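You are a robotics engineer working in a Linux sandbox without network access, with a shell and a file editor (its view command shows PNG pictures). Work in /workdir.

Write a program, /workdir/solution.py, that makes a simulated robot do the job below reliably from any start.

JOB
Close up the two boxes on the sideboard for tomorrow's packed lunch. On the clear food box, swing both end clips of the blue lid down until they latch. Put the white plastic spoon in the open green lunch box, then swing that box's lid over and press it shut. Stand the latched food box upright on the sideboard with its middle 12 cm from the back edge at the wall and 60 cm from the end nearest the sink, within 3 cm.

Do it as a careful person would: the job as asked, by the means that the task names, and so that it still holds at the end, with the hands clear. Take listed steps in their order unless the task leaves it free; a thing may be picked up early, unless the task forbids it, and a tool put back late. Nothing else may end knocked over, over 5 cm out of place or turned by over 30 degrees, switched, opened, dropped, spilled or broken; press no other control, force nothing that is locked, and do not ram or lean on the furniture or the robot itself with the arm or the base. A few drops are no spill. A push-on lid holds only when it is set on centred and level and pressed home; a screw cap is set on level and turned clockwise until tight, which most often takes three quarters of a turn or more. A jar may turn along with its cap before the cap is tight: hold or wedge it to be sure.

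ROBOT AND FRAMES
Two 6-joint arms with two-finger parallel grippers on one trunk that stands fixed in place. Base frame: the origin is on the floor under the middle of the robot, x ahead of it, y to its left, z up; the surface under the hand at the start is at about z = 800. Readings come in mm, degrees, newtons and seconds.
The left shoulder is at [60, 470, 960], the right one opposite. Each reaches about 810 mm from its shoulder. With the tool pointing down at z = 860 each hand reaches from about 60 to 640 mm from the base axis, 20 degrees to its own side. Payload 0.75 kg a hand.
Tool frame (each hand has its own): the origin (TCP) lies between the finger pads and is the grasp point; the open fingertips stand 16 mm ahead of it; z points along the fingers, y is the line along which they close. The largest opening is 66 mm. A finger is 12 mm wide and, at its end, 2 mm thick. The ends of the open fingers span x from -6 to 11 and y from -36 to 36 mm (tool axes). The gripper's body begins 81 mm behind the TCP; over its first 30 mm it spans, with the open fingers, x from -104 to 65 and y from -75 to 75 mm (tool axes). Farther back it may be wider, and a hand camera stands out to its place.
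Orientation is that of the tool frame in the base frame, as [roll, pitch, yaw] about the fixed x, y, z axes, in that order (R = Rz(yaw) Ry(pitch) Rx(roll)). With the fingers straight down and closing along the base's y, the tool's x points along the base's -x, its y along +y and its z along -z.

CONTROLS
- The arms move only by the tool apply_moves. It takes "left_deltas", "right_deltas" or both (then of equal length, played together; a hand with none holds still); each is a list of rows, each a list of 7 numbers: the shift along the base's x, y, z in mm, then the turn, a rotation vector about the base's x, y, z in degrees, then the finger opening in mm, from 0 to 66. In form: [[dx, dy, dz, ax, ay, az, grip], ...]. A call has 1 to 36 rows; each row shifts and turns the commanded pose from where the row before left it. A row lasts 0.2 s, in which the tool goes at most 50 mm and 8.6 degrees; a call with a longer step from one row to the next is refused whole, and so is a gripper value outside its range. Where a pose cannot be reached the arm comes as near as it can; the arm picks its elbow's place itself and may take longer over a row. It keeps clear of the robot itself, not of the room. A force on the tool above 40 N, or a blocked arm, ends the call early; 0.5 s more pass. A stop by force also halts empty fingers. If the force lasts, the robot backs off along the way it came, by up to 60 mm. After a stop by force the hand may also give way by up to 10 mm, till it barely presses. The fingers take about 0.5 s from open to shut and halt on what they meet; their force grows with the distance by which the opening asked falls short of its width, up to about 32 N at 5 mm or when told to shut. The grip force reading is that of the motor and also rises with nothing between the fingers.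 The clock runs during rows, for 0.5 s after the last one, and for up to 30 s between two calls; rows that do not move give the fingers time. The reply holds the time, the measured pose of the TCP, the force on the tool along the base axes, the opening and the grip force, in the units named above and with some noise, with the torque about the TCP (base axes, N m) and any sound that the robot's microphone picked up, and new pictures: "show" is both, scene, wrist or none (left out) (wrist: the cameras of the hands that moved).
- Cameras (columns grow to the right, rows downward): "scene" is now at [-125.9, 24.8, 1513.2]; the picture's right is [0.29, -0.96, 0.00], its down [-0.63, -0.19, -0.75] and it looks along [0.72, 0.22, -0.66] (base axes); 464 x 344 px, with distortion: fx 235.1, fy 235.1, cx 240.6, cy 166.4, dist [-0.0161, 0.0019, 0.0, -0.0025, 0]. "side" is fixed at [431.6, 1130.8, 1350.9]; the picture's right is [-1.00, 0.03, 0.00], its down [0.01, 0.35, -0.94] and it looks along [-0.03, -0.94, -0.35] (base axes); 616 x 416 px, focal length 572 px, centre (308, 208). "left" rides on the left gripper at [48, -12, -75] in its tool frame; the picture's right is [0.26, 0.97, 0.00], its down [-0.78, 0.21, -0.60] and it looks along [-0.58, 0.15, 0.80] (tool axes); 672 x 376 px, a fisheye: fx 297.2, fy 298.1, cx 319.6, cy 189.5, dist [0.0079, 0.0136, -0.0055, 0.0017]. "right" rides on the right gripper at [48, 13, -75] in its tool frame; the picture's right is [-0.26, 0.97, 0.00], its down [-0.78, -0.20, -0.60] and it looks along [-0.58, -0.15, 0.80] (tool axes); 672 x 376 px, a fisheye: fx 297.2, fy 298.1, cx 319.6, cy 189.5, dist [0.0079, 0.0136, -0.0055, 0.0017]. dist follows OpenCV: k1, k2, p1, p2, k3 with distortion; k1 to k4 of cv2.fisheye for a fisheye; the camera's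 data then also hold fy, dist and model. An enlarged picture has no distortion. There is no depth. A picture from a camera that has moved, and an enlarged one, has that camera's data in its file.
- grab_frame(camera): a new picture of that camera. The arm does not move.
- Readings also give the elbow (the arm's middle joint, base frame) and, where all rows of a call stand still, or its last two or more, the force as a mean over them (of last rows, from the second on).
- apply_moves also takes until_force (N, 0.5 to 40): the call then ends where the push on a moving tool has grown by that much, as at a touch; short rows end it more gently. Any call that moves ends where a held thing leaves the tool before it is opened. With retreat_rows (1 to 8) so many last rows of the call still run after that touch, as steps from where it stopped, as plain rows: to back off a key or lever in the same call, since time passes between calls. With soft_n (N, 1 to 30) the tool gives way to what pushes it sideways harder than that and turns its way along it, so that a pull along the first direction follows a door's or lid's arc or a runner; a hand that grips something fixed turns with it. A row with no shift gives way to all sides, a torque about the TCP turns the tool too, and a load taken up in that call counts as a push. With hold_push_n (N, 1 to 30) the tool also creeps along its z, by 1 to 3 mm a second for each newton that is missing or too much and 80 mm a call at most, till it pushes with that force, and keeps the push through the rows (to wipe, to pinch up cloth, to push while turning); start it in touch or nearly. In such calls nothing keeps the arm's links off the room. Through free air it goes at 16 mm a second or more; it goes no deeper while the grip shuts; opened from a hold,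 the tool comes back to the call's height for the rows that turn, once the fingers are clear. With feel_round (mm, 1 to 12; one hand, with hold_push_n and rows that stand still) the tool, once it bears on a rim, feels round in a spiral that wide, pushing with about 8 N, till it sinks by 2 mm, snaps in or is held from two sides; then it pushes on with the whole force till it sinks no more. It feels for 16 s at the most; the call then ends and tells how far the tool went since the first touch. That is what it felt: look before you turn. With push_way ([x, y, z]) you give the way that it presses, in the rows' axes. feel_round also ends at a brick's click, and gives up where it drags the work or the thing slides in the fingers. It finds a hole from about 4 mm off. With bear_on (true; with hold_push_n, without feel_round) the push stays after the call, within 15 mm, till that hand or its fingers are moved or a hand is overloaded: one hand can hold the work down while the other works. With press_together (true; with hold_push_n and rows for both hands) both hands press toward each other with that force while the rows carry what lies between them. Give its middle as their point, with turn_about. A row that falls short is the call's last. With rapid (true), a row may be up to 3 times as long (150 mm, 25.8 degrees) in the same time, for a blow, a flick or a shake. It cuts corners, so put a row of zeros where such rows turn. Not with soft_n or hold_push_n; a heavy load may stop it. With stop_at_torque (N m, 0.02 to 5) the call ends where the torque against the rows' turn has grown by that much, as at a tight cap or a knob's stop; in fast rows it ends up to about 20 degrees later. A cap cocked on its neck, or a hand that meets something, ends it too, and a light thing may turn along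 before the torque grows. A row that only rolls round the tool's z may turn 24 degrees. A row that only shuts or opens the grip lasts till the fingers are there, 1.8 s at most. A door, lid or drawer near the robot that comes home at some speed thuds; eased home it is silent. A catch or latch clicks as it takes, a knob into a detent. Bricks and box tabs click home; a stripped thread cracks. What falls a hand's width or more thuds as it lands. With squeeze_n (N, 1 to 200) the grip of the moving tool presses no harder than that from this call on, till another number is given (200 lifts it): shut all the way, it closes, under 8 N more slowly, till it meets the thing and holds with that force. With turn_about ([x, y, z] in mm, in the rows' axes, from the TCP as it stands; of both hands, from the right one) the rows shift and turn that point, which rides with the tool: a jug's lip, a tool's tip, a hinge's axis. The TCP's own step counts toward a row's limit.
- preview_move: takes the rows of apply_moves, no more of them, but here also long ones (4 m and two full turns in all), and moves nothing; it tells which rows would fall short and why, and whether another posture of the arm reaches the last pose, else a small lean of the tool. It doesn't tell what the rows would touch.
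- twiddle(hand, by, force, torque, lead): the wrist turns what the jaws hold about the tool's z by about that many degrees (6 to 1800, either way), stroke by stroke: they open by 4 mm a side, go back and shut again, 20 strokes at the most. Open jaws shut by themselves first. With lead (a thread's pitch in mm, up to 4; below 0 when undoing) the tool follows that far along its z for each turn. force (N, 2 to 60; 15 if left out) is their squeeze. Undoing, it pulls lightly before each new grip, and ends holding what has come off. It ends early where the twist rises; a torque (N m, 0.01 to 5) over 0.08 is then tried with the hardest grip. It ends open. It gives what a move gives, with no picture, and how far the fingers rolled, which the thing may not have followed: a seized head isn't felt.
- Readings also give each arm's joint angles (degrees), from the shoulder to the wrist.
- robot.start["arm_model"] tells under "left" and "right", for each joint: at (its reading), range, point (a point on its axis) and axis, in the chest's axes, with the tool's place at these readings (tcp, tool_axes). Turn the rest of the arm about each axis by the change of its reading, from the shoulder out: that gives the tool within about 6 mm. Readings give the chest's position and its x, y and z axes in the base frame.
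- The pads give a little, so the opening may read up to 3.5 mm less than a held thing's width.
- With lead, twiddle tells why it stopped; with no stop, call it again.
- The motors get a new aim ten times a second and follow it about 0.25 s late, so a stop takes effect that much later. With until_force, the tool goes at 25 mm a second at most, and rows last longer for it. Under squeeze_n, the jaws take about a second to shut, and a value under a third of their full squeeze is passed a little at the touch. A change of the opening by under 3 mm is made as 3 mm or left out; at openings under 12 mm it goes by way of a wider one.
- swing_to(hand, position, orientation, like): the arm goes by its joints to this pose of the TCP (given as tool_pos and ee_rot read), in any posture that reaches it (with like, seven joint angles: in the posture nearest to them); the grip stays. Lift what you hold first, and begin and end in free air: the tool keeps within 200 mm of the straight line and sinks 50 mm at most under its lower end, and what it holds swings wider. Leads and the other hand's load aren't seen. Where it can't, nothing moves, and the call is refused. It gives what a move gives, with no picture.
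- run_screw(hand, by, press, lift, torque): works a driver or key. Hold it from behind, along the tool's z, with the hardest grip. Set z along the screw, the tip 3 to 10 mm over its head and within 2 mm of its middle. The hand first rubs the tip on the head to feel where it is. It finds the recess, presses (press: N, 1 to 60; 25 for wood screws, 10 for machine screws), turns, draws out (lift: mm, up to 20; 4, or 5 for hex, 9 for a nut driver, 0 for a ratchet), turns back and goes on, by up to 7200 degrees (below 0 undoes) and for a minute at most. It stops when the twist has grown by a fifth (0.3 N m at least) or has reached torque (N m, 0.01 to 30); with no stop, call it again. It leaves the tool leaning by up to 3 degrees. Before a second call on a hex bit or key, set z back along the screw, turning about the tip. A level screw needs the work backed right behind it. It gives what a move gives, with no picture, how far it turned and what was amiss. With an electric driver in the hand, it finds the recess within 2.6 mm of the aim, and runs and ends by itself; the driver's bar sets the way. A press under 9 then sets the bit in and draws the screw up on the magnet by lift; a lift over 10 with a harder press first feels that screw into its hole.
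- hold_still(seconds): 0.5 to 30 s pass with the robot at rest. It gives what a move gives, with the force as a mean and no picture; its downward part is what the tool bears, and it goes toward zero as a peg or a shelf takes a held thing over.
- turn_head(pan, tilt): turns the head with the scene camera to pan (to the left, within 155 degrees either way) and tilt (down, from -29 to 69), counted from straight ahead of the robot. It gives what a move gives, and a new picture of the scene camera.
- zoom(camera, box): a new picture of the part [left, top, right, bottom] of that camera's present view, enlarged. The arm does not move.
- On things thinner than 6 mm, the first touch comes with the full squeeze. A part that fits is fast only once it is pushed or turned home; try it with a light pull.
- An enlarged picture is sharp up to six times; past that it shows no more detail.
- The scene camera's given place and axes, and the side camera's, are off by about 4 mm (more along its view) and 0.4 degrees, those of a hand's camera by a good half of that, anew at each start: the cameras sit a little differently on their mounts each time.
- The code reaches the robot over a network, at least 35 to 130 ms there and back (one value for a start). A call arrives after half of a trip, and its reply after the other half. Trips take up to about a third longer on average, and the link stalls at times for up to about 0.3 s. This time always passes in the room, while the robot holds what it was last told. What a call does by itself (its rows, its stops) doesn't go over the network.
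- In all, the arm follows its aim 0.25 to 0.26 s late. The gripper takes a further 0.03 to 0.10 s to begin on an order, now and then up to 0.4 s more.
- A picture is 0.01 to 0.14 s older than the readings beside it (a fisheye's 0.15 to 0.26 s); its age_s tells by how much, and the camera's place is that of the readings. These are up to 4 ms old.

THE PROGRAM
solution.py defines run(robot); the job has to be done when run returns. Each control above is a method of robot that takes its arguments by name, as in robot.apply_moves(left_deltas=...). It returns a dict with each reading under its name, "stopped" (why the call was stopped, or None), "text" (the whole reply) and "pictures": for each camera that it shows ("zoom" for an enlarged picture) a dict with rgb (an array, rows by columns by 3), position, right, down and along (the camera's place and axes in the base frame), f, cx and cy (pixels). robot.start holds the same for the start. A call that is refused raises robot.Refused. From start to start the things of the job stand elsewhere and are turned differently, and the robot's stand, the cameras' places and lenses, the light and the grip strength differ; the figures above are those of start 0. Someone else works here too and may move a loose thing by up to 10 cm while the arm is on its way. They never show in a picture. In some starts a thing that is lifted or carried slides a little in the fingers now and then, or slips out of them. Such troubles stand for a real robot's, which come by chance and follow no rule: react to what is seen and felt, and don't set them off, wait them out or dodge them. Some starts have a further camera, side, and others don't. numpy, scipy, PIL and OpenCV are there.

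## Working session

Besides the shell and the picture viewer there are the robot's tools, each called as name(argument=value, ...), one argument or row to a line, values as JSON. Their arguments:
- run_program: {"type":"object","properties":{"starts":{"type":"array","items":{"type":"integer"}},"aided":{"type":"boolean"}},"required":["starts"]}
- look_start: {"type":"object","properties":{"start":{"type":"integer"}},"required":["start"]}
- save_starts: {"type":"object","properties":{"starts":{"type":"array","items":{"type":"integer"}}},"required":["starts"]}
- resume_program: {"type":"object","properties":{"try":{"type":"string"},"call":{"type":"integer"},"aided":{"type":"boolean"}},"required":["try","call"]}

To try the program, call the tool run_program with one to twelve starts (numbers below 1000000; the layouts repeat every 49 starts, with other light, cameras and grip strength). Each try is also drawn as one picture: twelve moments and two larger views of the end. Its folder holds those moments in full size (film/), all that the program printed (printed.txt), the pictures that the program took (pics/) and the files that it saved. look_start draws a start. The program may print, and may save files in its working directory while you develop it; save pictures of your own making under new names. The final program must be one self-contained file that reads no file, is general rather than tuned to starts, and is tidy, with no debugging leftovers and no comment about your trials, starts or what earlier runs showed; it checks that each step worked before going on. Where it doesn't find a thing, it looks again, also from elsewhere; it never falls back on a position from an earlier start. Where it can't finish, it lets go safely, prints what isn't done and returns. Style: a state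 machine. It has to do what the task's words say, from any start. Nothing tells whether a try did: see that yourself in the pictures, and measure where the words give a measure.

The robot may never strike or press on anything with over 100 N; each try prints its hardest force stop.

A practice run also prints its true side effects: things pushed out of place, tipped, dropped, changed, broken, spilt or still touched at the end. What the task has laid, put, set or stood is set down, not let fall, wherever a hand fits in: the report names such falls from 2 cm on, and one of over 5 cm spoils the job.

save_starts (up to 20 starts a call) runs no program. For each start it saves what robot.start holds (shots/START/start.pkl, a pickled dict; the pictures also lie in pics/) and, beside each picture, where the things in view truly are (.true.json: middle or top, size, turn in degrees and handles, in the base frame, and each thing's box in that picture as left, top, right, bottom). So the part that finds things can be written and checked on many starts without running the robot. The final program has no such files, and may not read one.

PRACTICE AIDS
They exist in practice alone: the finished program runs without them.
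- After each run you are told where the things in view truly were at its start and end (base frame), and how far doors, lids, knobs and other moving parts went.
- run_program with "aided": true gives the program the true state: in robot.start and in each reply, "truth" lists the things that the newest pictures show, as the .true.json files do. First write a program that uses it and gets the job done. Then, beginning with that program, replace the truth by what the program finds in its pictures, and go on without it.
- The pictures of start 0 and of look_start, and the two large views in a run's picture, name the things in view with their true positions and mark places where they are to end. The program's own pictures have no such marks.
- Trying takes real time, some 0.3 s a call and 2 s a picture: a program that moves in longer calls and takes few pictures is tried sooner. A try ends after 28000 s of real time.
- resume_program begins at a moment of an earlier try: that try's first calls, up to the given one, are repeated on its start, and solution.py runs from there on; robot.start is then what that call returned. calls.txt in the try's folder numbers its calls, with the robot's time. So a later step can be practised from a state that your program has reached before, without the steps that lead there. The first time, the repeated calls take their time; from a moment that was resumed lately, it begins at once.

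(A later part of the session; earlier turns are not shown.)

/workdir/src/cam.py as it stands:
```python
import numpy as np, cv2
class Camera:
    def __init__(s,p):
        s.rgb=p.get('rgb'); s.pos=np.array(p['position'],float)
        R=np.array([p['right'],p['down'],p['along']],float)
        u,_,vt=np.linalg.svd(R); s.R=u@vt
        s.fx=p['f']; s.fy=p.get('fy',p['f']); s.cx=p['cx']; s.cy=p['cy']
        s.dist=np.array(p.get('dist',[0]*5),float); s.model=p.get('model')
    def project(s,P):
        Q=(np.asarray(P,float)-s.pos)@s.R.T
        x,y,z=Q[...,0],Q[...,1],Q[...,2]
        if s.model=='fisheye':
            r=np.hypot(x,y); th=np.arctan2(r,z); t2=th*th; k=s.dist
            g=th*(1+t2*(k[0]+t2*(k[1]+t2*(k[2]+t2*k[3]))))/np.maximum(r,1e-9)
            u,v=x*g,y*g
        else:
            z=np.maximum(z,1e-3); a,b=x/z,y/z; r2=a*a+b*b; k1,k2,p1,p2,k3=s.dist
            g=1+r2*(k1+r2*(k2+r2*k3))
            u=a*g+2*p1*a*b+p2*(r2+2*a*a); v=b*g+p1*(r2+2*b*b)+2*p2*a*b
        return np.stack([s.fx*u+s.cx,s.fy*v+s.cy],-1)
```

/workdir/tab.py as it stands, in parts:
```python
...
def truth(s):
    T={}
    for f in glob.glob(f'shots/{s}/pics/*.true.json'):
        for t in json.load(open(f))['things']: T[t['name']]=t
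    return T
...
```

```bash
cd /workdir; cat fit0.py grip0.py fit1.py; cat tab.py tab2.py; python3 tab2.py
```

```text
exec(open('src/cam.py').read()); exec(open('src/kin.py').read())
import pickle
from scipy.optimize import least_squares
from mont import mont
np.set_printoptions(suppress=True,linewidth=200,precision=1)
def ring(hx,hy,r,z,cy=0,n=6):
    a=np.radians(np.linspace(0,90,n)); o=[]
    for k,(sx,sy) in enumerate(((1,1),(-1,1),(-1,-1),(1,-1))):
        b=a+k*np.pi/2; o.append(np.c_[sx*(hx-r)+r*np.cos(b),cy+sy*(hy-r)+r*np.sin(b),np.full(n,z)])
    return np.vstack(o)
def block(x0,x1,y0,y1,z0,z1): return np.array([[x,y,z] for x in(x0,x1) for y in(y0,y1) for z in(z0,z1)],float)
def place(P,x,y,yaw): return P@rotv([0,0,yaw]).T+[x,y,800]
def lunch(s,x,y,yaw,a):
    body=np.vstack([ring(s[0],s[1],s[2],s[3],s[4]),ring(s[5],s[6],s[7],5,s[4]),ring(s[5]-s[8],s[6]-s[8],s[7]-s[8],0,s[4])])
    lid=np.vstack([ring(s[0],s[1],s[2],s[9],s[4]),ring(s[10],s[11],s[2],s[12],s[4]),ring(s[10]-.3*s[13],s[11]-.3*s[13],s[2]-.3*s[13],s[14]*.7+s[12]*.3,s[4]),ring(s[10]-s[13],s[11]-s[13],s[2]-s[13],s[14],s[4])])
    tab=block(-27,27,s[4]-s[1]-6,s[4]-s[1],47,53)
    piv=np.array([0,71,44.]); T=rotv([-a,0,0])
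    return [place(p,x,y,yaw) for p in(body,(lid-piv)@T.T+piv,(tab-piv)@T.T+piv)]
def food(s,x,y,yaw,a,b):
    lid=np.vstack([ring(s[0],s[1],s[2],s[3]),ring(s[0],s[1],s[2],s[4]),ring(s[0]-.3*s[5],s[1]-.3*s[5],s[2]-.3*s[5],s[4]*.3+s[6]*.7),ring(s[0]-s[5],s[1]-s[5],s[2]-s[5],s[6])])
    o=[lid]
    for ang,k in((a,180),(b,0)):
        c=block(-1,1,-s[7],s[7],-s[8],1)@rotv([0,-ang,0]).T+[86.5,0,63]
        o.append(c@rotv([0,0,k]).T)
    return [place(p,x,y,yaw) for p in o]
def cmask(rgb,c):
    f=cv2.GaussianBlur(rgb.astype(np.float32),(0,0),0.8); o=np.delete(f,c,2).max(2)
    m=((f[...,c]-o)/(f[...,c]+8)>0.2).astype(np.uint8)
    n,lab,st,_=cv2.connectedComponentsWithStats(m)
    return (st[:,4]>150)[lab]&(lab>0)
def outline(parts,eye,step=4):
    z=unit(np.vstack(parts).mean(0)-eye); x=unit(np.cross(z,[.3,.2,1])); B=np.array([x,np.cross(z,x),z])
    def flat(P): Q=(P-eye)@B.T; return (1000*Q[:,:2]/np.maximum(Q[:,2:],1)).astype(np.float32)
    H=[cv2.convexHull(flat(p),returnPoints=False).ravel() for p in parts]; out=[]
    for k,(p,h) in enumerate(zip(parts,H)):
        S=[(i,j,t) for i,j in zip(h,np.roll(h,-1)) for t in np.arange(0,1,step/max(step,np.linalg.norm(p[i]-p[j])))]
        i,j,t=map(np.array,zip(*S)); uv=flat(p[i]+(p[j]-p[i])*t[:,None]); keep=np.ones(len(t),bool)
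        for m,(o,g) in enumerate(zip(parts,H)):
            if m!=k: poly=flat(o)[g]; keep&=[cv2.pointPolygonTest(poly,(float(a),float(b)),True)<-3 for a,b in uv]
        out.append((i[keep],j[keep],t[keep,None]))
    return out
def pts(parts,O): return np.vstack([p[i]+(p[j]-p[i])*t for p,(i,j,t) in zip(parts,O)])
from scipy.ndimage import map_coordinates,binary_fill_holes
def sdf(m):
    m=binary_fill_holes(m).astype(np.uint8); return cv2.distanceTransform(1-m,cv2.DIST_L2,5)-cv2.distanceTransform(m,cv2.DIST_L2,5)+m-.5
def look(S,uv): return map_coordinates(S,[uv[:,1]-.5,uv[:,0]-.5],order=1,mode='nearest')
if __name__=='__main__':
  for name,model,c,s0,ks in(('lunch box',lunch,1,[105,66,22,43,3,98,59,18,4,45,103,64,68,9,77],(1,4)),('food box',food,2,[85,49,24,51,62,5,68,23,24],(0,3))):
    views=[]
    for run in('009_start0','009_start2','009_start31'):
        L=pickle.load(open(f'runs/{run}/log.pkl','rb')); T={t['name']:t for t in L[0][1]['truth']}[name]
        Z=[r['pictures']['zoom'] for t,r in L[1:] if t[0]=='zoom']
        for k in ks: C=Camera(Z[k]); views.append((C,sdf(cmask(C.rgb,c)),[*T['centre'][:2],T['yaw']]+([105] if c==1 else [100,100])))
    ns=len(s0); x=np.r_[s0,np.zeros(3*len(views))]
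    def P(x,k): v=views[k]; e=x[ns+3*k:ns+3*k+3]; return model(x[:ns],v[2][0]+e[0],v[2][1]+e[1],v[2][2]+e[2],*v[2][3:])
    for it in range(4):
        O=[outline(P(x,k),v[0].pos) for k,v in enumerate(views)]
        K=[]
        for k,v in enumerate(views):
            uv=v[0].project(pts(P(x,k),O[k])); K.append((uv>5).all(1)&(uv<np.array(v[1].shape[::-1])-5).all(1))
        f=lambda x:np.concatenate([look(v[1],v[0].project(pts(P(x,k),O[k])))[K[k]] for k,v in enumerate(views)]+[(x[:ns]-s0)*(.5 if it else 30)])
        r=least_squares(f,x,loss='cauchy' if it>0 else 'soft_l1',f_scale=1,max_nfev=15); x=r.x
    print(name,x[:ns],np.median(np.abs(r.fun))); print(x[ns:].reshape(-1,3))
    ims=[]
    for k,v in enumerate(views[:4]):
        im=v[0].rgb[:,:,::-1].copy()
        for u in v[0].project(pts(P(x,k),O[k])): cv2.circle(im,(int(u[0]),int(u[1])),1,(0,0,255),-1)
        ims.append(im)
    globals()['ims%d'%c]=ims
  mont(ims1+ims2,'pics/m.png',4,470)
from fit0 import *
def finger(g,s):
    P=np.vstack([block(-3,10,0,2.5,16,16),block(-18,26,0,21,-42,-42),block(-18,26,0,22,-62,-62)])
    P[:,1]=s*(P[:,1]+g/2); return P
def carriage(g,s):
    P=block(-16,24,-10,22,-84,-60); P[:,1]=s*(P[:,1]+g/2); return P
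def hand_parts(g,s):
    return [finger(g,1),finger(g,-1),carriage(g,1),carriage(g,-1),block(-22,32,-75,75,-108,-81),block(-104,-55,-23,23,-118,-78),block(-60,-20,-12,12,-118,-98),block(38,65,-s*12-10,-s*12+10,-98,-74),block(-28,28,-28,28,-200,-108)]
def draw(im,C,parts,k=1):
    for P in parts:
        O=outline([P],C.pos); uv=C.project(pts([P],O))*k
        cv2.polylines(im,[np.round(uv).astype(np.int32)],True,(0,0,255),1)
def pose(r,h): return np.array(r[h+'_tool_pos']),Rot.from_euler('xyz',r[h+'_ee_rot'],degrees=True).as_matrix()
if __name__=='__main__':
  L=pickle.load(open('runs/008_start0/log.pkl','rb')); ims=[]; last=None
  for t,r in L:
    if 't' in r: last=r
    if 'zoom' in r['pictures'] and len(ims)<4:
        C=Camera(r['pictures']['zoom']); p,R=pose(last,'left'); im=cv2.resize(C.rgb[:,:,::-1],None,fx=2.4,fy=2.4,interpolation=cv2.INTER_CUBIC)
        draw(im,C,[P@R.T+p for P in hand_parts(last['left_finger_gap'],1)],2.4)
        ims.append(im[150:820,380:1100].copy())
  L=pickle.load(open('runs/006_start0/log.pkl','rb'))
  for i in (4,6):
    r=L[i][1]; C=Camera(r['pictures']['right']); p,R=pose(r,'right'); im=C.rgb[:,:,::-1].copy()
    draw(im,C,[P@R.T+p for P in hand_parts(r['right_finger_gap'],-1)[:4]]); ims.append(im)
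  mont(ims,'pics/m.png',3,620,0.6)
from grip0 import *
SL=[104.5,67.2,20,44,-0.6,96.3,59.9,20.9,3,44.9,101,65,68.3,8.4,77.6]; SF=[84.9,49.6,28,51.8,64.2,8,67.9,25.3,22.1]
def occl(C,parts):
    m=np.zeros(C.rgb.shape[:2],np.uint8)
    for P in parts:
        uv=C.project(pts([P],outline([P],C.pos))); cv2.fillPoly(m,[np.round(uv).astype(np.int32)],1)
    yy,xx=np.mgrid[:m.shape[0],:m.shape[1]]; m[np.hypot(xx-C.cx,yy-C.cy)>325]=1; m[:1]=m[-1:]=1
    return cv2.dilate(m,np.ones((21,21),np.uint8))>0
def sdf2(m,occ):
    m=m.astype(np.uint8); edge=(m>cv2.erode(m,np.ones((3,3),np.uint8)))&~occ
    d=cv2.distanceTransform((~edge).astype(np.uint8),cv2.DIST_L2,5); return np.where(m>0,-d,d)-.5
ims=[]
for run in('009_start0','009_start2','009_start31'):
    L=pickle.load(open(f'runs/{run}/log.pkl','rb')); T={t['name']:t for t in L[0][1]['truth']}
    for t,r in L[1:]:
        if 't' in r and t[0]!='grab_frame': last=r
        if t[0]!='grab_frame': continue
        h=t[1]['camera']; C=Camera(r['pictures'][h]); p,R=pose(last,h)
        if h=='right': o=T['food box']; parts=food(SF,*o['centre'][:2],o['yaw'],100,100); c=2
        else: o=T['lunch box']; parts=lunch(SL,*o['centre'][:2],o['yaw'],105); c=1
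        occ=occl(C,[P@R.T+p for P in hand_parts(66,1)[:4]]); S=sdf2(cmask(C.rgb,c),occ)
        x=np.zeros(6); mv=lambda x,P:(P-p-x[:3])@rotv(x[3:])+p
        for it in range(6):
            pp=[mv(x,P) for P in parts]; O=outline(pp,C.pos); X=pts(parts,O); uv=C.project(mv(x,X))
            K=(uv>5).all(1)&(uv<[667,371]).all(1); K[K]=~occ[uv[K,1].astype(int),uv[K,0].astype(int)]; X=X[K]
            s=least_squares(lambda x:np.r_[look(S,C.project(mv(x,X))),x*.2],x,loss='cauchy',f_scale=[10,5,3,1.5,1,1][it],max_nfev=15); x=s.x
        print(run,h,last[h+'_joint angles'],'dp',x[:3],'dr',x[3:],'tool',x[3:]@R,len(X),'%.2f'%np.median(np.abs(s.fun)))
        im=C.rgb[:,:,::-1].copy()
        for u in C.project(mv(x,X)): cv2.circle(im,(int(u[0]),int(u[1])),1,(0,0,255),-1)
        ims.append(im)
mont(ims[20:29],'pics/m.png',3,600)
import pickle,json,glob,os
import numpy as np
def truth(s):
    T={}
    for f in glob.glob(f'shots/{s}/pics/*.true.json'):
        for t in json.load(open(f))['things']: T[t['name']]=t
    return T
if __name__=='__main__':
  for s in sorted(int(x) for x in os.listdir('shots')):
    if not os.path.exists(f'shots/{s}/start.pkl'): continue
    d=pickle.load(open(f'shots/{s}/start.pkl','rb'))
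    T=truth(s)
    print('==',s,list(d['pictures']),d['head pan, tilt'],d['left_tool_pos'],d['right_tool_pos'], d['chest position'])
    for n,t in T.items():
        print('   ',n,{k:v for k,v in t.items() if k not in('name','box','moves','tilt','shut_open')})
from tab import *
for s in sorted(int(x) for x in os.listdir('shots')):
    if not os.path.exists(f'shots/{s}/start.pkl'): continue
    d=pickle.load(open(f'shots/{s}/start.pkl','rb'))
    T=truth(s)
    f=T['food box']; l=T['lunch box']; sp=T['plastic spoon']
    print(s,'side' if 'side' in d['pictures'] else '-',d['head pan, tilt'],'F',f['centre'][:2],f['yaw'],f['size'],'L',l['centre'][:2],l['yaw'],l['size'],T['lunch box lid']['now'],'S',sp['centre'][:2],sp['yaw'],sp['size'][0],'R',[round(x) for x in d['right_tool_pos']],'Lh',[round(x) for x in d['left_tool_pos']])
0 side [17.1, 41.6] F [450.0, -70.0] 90.0 [162.0, 90.0, 61.0] L [555.0, 191.0] -87.0 [210.0, 138.0, 43.0] 105.0 S [382.0, 255.0] -20.0 157.0 R [274, -97, 1086] Lh [312, 168, 1087]
1 side [5.4, 48.4] F [550.0, -170.0] 90.0 [162.0, 90.0, 61.0] L [609.0, 147.0] -102.0 [210.0, 138.0, 43.0] 105.0 S [419.0, 143.0] 118.0 157.0 R [307, -176, 1086] Lh [282, 67, 1086]
2 side [5.2, 55.0] F [450.0, -170.0] 90.0 [162.0, 90.0, 61.0] L [522.0, 100.0] -89.0 [210.0, 138.0, 43.0] 105.0 S [321.0, 206.0] -67.0 157.0 R [293, -745, 1084] Lh [283, 58, 1090]
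3 side [13.1, 54.3] F [500.0, -120.0] 90.0 [162.0, 90.0, 61.0] L [587.0, 198.0] 88.0 [210.0, 138.0, 43.0] 105.0 S [393.0, 137.0] -139.0 157.0 R [268, -112, 1126] Lh [263, 124, 1086]
4 side [7.9, 36.6] F [550.0, -170.0] 90.0 [162.0, 90.0, 61.0] L [664.0, 181.0] -20.0 [210.0, 138.0, 43.0] 105.0 S [440.0, 218.0] 20.0 157.0 R [261, -128, 1118] Lh [270, 108, 1087]
5 side [15.9, 54.4] F [500.0, -120.0] 90.0 [162.0, 90.0, 61.0] L [593.0, 159.0] 80.0 [210.0, 138.0, 43.0] 105.0 S [415.0, 240.0] -25.0 157.0 R [266, -117, 1087] Lh [269, 111, 1087]
6 side [1.1, 53.3] F [450.0, -170.0] 90.0 [162.0, 90.0, 61.0] L [525.0, 151.0] 97.0 [210.0, 138.0, 43.0] 105.0 S [335.0, 225.0] 1.0 157.0 R [305, -738, 1069] Lh [272, 102, 1087]
7 side [23.3, 50.4] F [450.0, -70.0] 90.0 [162.0, 90.0, 61.0] L [559.0, 163.0] -179.0 [210.0, 138.0, 43.0] 105.0 S [368.0, 388.0] -2.0 157.0 R [269, -107, 1086] Lh [263, 122, 1086]
8 side [13.5, 45.1] F [500.0, -170.0] 90.0 [162.0, 90.0, 61.0] L [540.0, 110.0] 90.0 [210.0, 138.0, 43.0] 105.0 S [379.0, 213.0] 48.0 157.0 R [305, -181, 1087] Lh [282, 69, 1087]
9 side [15.7, 40.2] F [500.0, -70.0] 90.0 [162.0, 90.0, 61.0] L [572.0, 238.0] 86.0 [210.0, 138.0, 43.0] 105.0 S [403.0, 226.0] 133.0 157.0 R [350, -691, 1068] Lh [296, 195, 1118]
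10 side [2.8, 48.3] F [450.0, -170.0] 90.0 [162.0, 90.0, 61.0] L [566.0, 37.0] 5.0 [210.0, 138.0, 43.0] 105.0 S [434.0, 212.0] 18.0 157.0 R [239, -164, 1144] Lh [286, 54, 1086]
11 side [4.0, 49.9] F [500.0, -120.0] 90.0 [162.0, 90.0, 61.0] L [573.0, 178.0] -154.0 [210.0, 138.0, 43.0] 105.0 S [384.0, 106.0] 69.0 157.0 R [266, -116, 1087] Lh [274, 98, 1086]
12 side [6.1, 50.7] F [500.0, -120.0] 90.0 [162.0, 90.0, 61.0] L [601.0, 90.0] 1.0 [210.0, 138.0, 43.0] 105.0 S [440.0, 284.0] -173.0 157.0 R [313, -724, 1080] Lh [275, 93, 1086]
13 side [11.2, 43.3] F [550.0, -170.0] 90.0 [162.0, 90.0, 61.0] L [654.0, 73.0] 152.0 [210.0, 138.0, 43.0] 105.0 S [455.0, 92.0] 118.0 157.0 R [292, -749, 1070] Lh [285, 52, 1085]
14 side [9.7, 37.6] F [450.0, -170.0] 90.0 [162.0, 90.0, 61.0] L [483.0, 25.0] 2.0 [210.0, 138.0, 43.0] 105.0 S [320.0, 111.0] -83.0 157.0 R [250, -148, 1087] Lh [279, 80, 1087]
15 side [10.5, 40.2] F [500.0, -70.0] 90.0 [162.0, 90.0, 61.0] L [573.0, 246.0] 122.0 [210.0, 138.0, 43.0] 105.0 S [375.0, 174.0] -104.0 157.0 R [343, -693, 1080] Lh [266, 116, 1108]
16 side [3.6, 56.4] F [500.0, -120.0] 90.0 [162.0, 90.0, 61.0] L [540.0, 160.0] 90.0 [210.0, 138.0, 43.0] 105.0 S [366.0, 290.0] -67.0 157.0 R [326, -718, 1071] Lh [276, 92, 1087]
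17 side [3.5, 35.9] F [500.0, -120.0] 90.0 [162.0, 90.0, 61.0] L [612.0, 204.0] 37.0 [210.0, 138.0, 43.0] 105.0 S [395.0, 125.0] -96.0 157.0 R [260, -128, 1124] Lh [264, 120, 1115]
18 side [14.6, 50.7] F [500.0, -70.0] 90.0 [162.0, 90.0, 61.0] L [534.0, 127.0] 5.0 [210.0, 138.0, 43.0] 105.0 S [465.0, 309.0] -111.0 157.0 R [265, -120, 1087] Lh [271, 104, 1086]
19 side [12.7, 42.0] F [450.0, -170.0] 90.0 [162.0, 90.0, 61.0] L [490.0, 110.0] 90.0 [210.0, 138.0, 43.0] 105.0 S [335.0, 283.0] -57.0 157.0 R [309, -170, 1087] Lh [278, 86, 1086]
20 side [10.7, 52.7] F [450.0, -170.0] 90.0 [162.0, 90.0, 61.0] L [564.0, 39.0] 3.0 [210.0, 138.0, 43.0] 105.0 S [319.0, 145.0] 94.0 157.0 R [257, -135, 1120] Lh [282, 67, 1086]
21 side [9.6, 49.7] F [450.0, -70.0] 90.0 [162.0, 90.0, 61.0] L [550.0, 199.0] 117.0 [210.0, 138.0, 43.0] 105.0 S [320.0, 237.0] 70.0 157.0 R [274, -96, 1086] Lh [308, 175, 1087]
22 side [9.1, 42.2] F [450.0, -120.0] 90.0 [162.0, 90.0, 61.0] L [548.0, 138.0] 27.0 [210.0, 138.0, 43.0] 105.0 S [351.0, 136.0] -120.0 157.0 R [265, -120, 1087] Lh [262, 125, 1107]
24 side [6.4, 37.3] F [450.0, -170.0] 90.0 [162.0, 90.0, 61.0] L [557.0, 78.0] -12.0 [210.0, 138.0, 43.0] 105.0 S [364.0, 281.0] -78.0 157.0 R [295, -744, 1085] Lh [272, 101, 1087]
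25 side [2.9, 43.5] F [550.0, -170.0] 90.0 [162.0, 90.0, 61.0] L [614.0, 158.0] 64.0 [210.0, 138.0, 43.0] 105.0 S [415.0, 82.0] -96.0 157.0 R [242, -670, 1128] Lh [277, 89, 1087]
26 side [7.8, 47.8] F [500.0, -220.0] 90.0 [162.0, 90.0, 61.0] L [582.0, 18.0] -31.0 [210.0, 138.0, 43.0] 105.0 S [389.0, 227.0] 54.0 157.0 R [347, -231, 1087] Lh [279, 78, 1086]
27 side [15.7, 48.0] F [450.0, -70.0] 90.0 [162.0, 90.0, 61.0] L [558.0, 220.0] 41.0 [210.0, 138.0, 43.0] 105.0 S [374.0, 286.0] 91.0 157.0 R [283, -62, 1086] Lh [260, 129, 1087]
29 side [9.0, 37.5] F [500.0, -170.0] 90.0 [162.0, 90.0, 61.0] L [607.0, 131.0] 88.0 [210.0, 138.0, 43.0] 105.0 S [428.0, 16.0] -121.0 157.0 R [233, -673, 1122] Lh [279, 79, 1086]
30 side [5.3, 52.1] F [500.0, -170.0] 90.0 [162.0, 90.0, 61.0] L [573.0, 103.0] -150.0 [210.0, 138.0, 43.0] 105.0 S [376.0, 243.0] -77.0 157.0 R [345, -237, 1087] Lh [272, 101, 1087]
31 side [12.9, 47.3] F [450.0, -70.0] 90.0 [162.0, 90.0, 61.0] L [511.0, 189.0] -102.0 [210.0, 138.0, 43.0] 105.0 S [320.0, 197.0] -71.0 157.0 R [339, -697, 1081] Lh [311, 170, 1087]
32 side [11.9, 45.4] F [500.0, -120.0] 90.0 [162.0, 90.0, 61.0] L [562.0, 138.0] 96.0 [210.0, 138.0, 43.0] 105.0 S [407.0, 224.0] -81.0 157.0 R [311, -170, 1087] Lh [279, 82, 1086]
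33 side [5.8, 40.7] F [450.0, -70.0] 90.0 [162.0, 90.0, 61.0] L [548.0, 240.0] 92.0 [210.0, 138.0, 43.0] 105.0 S [321.0, 157.0] 105.0 157.0 R [280, -75, 1111] Lh [260, 128, 1088]
35 side [15.0, 49.0] F [500.0, -120.0] 90.0 [162.0, 90.0, 61.0] L [575.0, 127.0] -91.0 [210.0, 138.0, 43.0] 105.0 S [420.0, 318.0] -65.0 157.0 R [315, -163, 1088] Lh [316, 162, 1086]
36 side [10.2, 45.5] F [450.0, -170.0] 90.0 [162.0, 90.0, 61.0] L [578.0, 148.0] 178.0 [210.0, 138.0, 43.0] 105.0 S [400.0, 54.0] -118.0 157.0 R [315, -163, 1088] Lh [280, 76, 1087]
37 side [4.0, 47.0] F [500.0, -170.0] 90.0 [162.0, 90.0, 61.0] L [579.0, 112.0] 149.0 [210.0, 138.0, 43.0] 105.0 S [408.0, 133.0] 91.0 157.0 R [346, -234, 1087] Lh [283, 66, 1086]
38 side [16.6, 35.9] F [500.0, -120.0] 90.0 [162.0, 90.0, 61.0] L [624.0, 176.0] 12.0 [210.0, 138.0, 43.0] 105.0 S [462.0, 238.0] 80.0 157.0 R [329, -715, 1072] Lh [256, 136, 1124]
39 side [19.0, 37.1] F [500.0, -120.0] 90.0 [162.0, 90.0, 61.0] L [600.0, 136.0] 179.0 [210.0, 138.0, 43.0] 105.0 S [403.0, 272.0] 20.0 157.0 R [321, -722, 1107] Lh [278, 82, 1086]
```

View /workdir/start0/pics/000_scene.png

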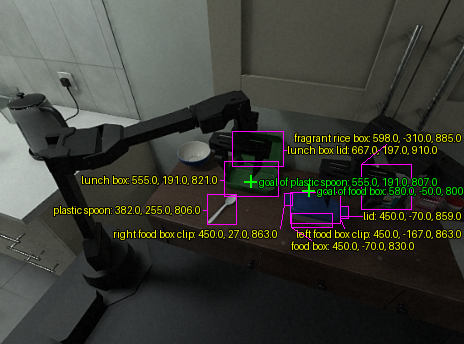

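View /workdir/start0/pics/000_side.png

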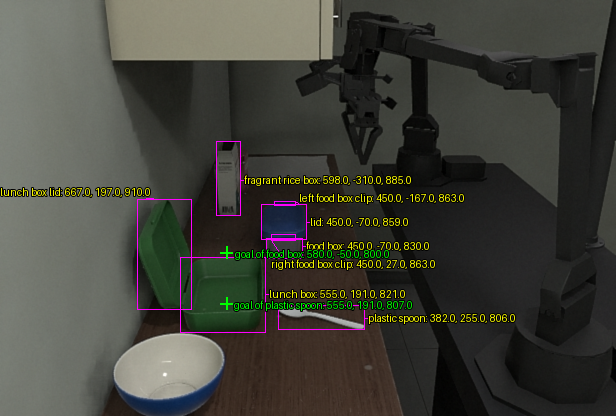

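```bash
cd /workdir; cat exp1.py; cat mont.py; python3 -c "
from tab import *
for n,t in truth(0).items(): print(n,t)
"; ls runs/009_start0 runs/009_start0/pics runs/010_start14
```

```text
def run(robot):
    sys.stdout=open('out.txt','w')
    D=Dev(robot); D.watch=()
    rng=np.random.default_rng(int(robot.start['left_tool_pos'][0]))
    try:
        D.go('right',[280,-400,1000],tool_R(0,0,0),fix=0)
        D.go('left',[280,420,1000],tool_R(0,0,0),fix=0)
        for P,A in (([350,250,980],[30,10,0]),([420,170,980],[40,40,40]),([300,500,930],[0,0,-60])):
            D.go('right',np.array(P)*[1,-1,1],tool_R(*A),fix=0)
            D.go('left',P,tool_R(-A[0],A[1],-A[2]),fix=0)
            for i in range(8):
                d=rng.normal(size=(2,3))*rng.choice([3,12]); v=rng.normal(size=(2,3))*rng.choice([0,3.])
                n=rng.choice([2,5])
                for sg in (1,-1):
                    D.call('apply_moves',**{h+'_deltas':[[*(sg*d[k]/n).tolist(),*(sg*v[k]/n).tolist(),66]]*n+[[0]*6+[66]]*1 for k,h in enumerate(SH)})
    finally:
        D.save(); sys.stdout.flush()
import sys,cv2,numpy as np
def mont(ims,out,cols=3,w=620,gamma=0.7):
    o=[]
    for im in ims:
        if isinstance(im,str):
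            name=im.split('/')[-1]; im=cv2.imread(im); cv2.putText(im,name,(3,14),0,0.45,(0,255,255),1)
        k=w/im.shape[1]; o.append(cv2.resize(im,None,fx=k,fy=k,interpolation=cv2.INTER_CUBIC if k>1 else cv2.INTER_AREA))
    rows=[]
    for i in range(0,len(o),cols):
        r=o[i:i+cols]; h=max(x.shape[0] for x in r); c=np.zeros((h,w*cols,3),np.uint8)
        for j,x in enumerate(r): c[:x.shape[0],j*w:j*w+min(w,x.shape[1])]=x[:,:w]
        rows.append(c)
    cv2.imwrite(out,(255*(np.vstack(rows)/255.)**gamma).astype(np.uint8))
if __name__=='__main__':
    mont(sys.argv[3:],'/workdir/pics/m.png',int(sys.argv[1]),int(sys.argv[2]))
left food box clip {'name': 'left food box clip', 'centre': [450.0, -167.0, 863.0], 'moves': 'turns', 'axis': [-1.0, 0.0, 0.0], 'pivot': [450.0, -156.0, 863.0], 'now': 100.0, 'shut_open': [0.0, 100.0], 'box': [40, 80, 68, 124]}
right food box clip {'name': 'right food box clip', 'centre': [450.0, 27.0, 863.0], 'moves': 'turns', 'axis': [1.0, 0.0, 0.0], 'pivot': [450.0, 17.0, 863.0], 'now': 100.0, 'shut_open': [0.0, 100.0]}
plastic spoon {'name': 'plastic spoon', 'centre': [382.0, 255.0, 806.0], 'size': [157.0, 34.0, 12.0], 'yaw': -20.0, 'tilt': 0, 'foot_top_z': [799.0, 812.0], 'box': [330, 55, 418, 152]}
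lunch box {'name': 'lunch box', 'centre': [555.0, 191.0, 821.0], 'size': [210.0, 138.0, 43.0], 'yaw': -87.0, 'tilt': 0, 'foot_top_z': [800.0, 843.0], 'box': [217, 150, 367, 252]}
lunch box lid {'name': 'lunch box lid', 'centre': [667.0, 197.0, 910.0], 'handles': [[669.0, 198.0, 981.0]], 'moves': 'turns', 'axis': [-0.06, 1.0, 0.0], 'pivot': [626.0, 195.0, 844.0], 'now': 105.0, 'shut_open': [0.0, 105.0], 'box': [194, 234, 342, 337]}
food box {'name': 'food box', 'centre': [450.0, -70.0, 830.0], 'size': [162.0, 90.0, 61.0], 'yaw': 90.0, 'tilt': 0, 'foot_top_z': [800.0, 861.0], 'box': [84, 52, 182, 119]}
lid {'name': 'lid', 'centre': [450.0, -70.0, 859.0], 'size': [170.0, 98.0, 17.0], 'yaw': 90.0, 'tilt': 0, 'foot_top_z': [851.0, 868.0], 'box': [52, 48, 177, 132]}
fragrant rice box {'name': 'fragrant rice box', 'centre': [598.0, -310.0, 885.0], 'size': [115.0, 48.0, 170.0], 'yaw': -90.0, 'tilt': 0, 'foot_top_z': [800.0, 970.0]}
runs/009_start0:
calls.txt
film
film.png
log.pkl
pics
printed.txt
solution.py

runs/009_start0/pics:
000_left.json
000_left.png
000_right.json
000_right.png
000_scene.json
000_scene.png
000_side.json
000_side.png
004_scene.json
004_scene.png
005_zoom.json
005_zoom.png
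006_zoom.json
006_zoom.png
007_zoom.json
007_zoom.png
008_zoom.json
008_zoom.png
009_zoom.json
009_zoom.png
010_zoom.json
010_zoom.png
013_right.json
013_right.png
024_right.json
024_right.png
035_right.json
035_right.png
046_right.json
046_right.png
057_right.json
057_right.png
068_left.json
068_left.png
079_left.json
079_left.png
089_left.json
089_left.png
100_left.json
100_left.png
111_left.json
111_left.png

runs/010_start14:
calls.txt
film
film.png
log.pkl
out.txt
pics
printed.txt
solution.py
```

```bash
cd /workdir; grep -i -B1 -A1 "heard" runs/007_start0/printed.txt | cut -c1-260 | head -20; python3 mont.py 2 800 runs/009_start0/pics/004_scene.png runs/009_start2/pics/004_scene.png runs/009_start31/pics/004_scene.png runs/009_start31/pics/007_zoom.png
```

```text
#21 l rel [0, -3, 0] -> [451.3, 29.8, 849.0] [-179.8, 43.7, 111.2] F [-13.5, 25.2, 6.9] g 0.0 |  F[460, -71, 830] y91 t0 c- 8.4 c+ 6.6
   ! heard: click
#22 r rel [0, 3, 0] -> [451.8, -169.2, 853.6] [-180.0, 44.1, -112.4] F [-11.9, -21.1, 4.9] g 0.0 |  F[462, -70, 830] y91 t0 c- 8.3 c+ -0.0
--
#24 l rel [0, -3, 0] -> [456.3, 27.6, 848.3] [179.9, 43.4, 111.5] F [-17.4, 33.1, 7.7] g 0.0 |  F[466, -71, 830] y92 t0 c- 6.7 c+ -0.0
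   ! heard: click
   ! stops so far: 1, the hardest at 40 N
```

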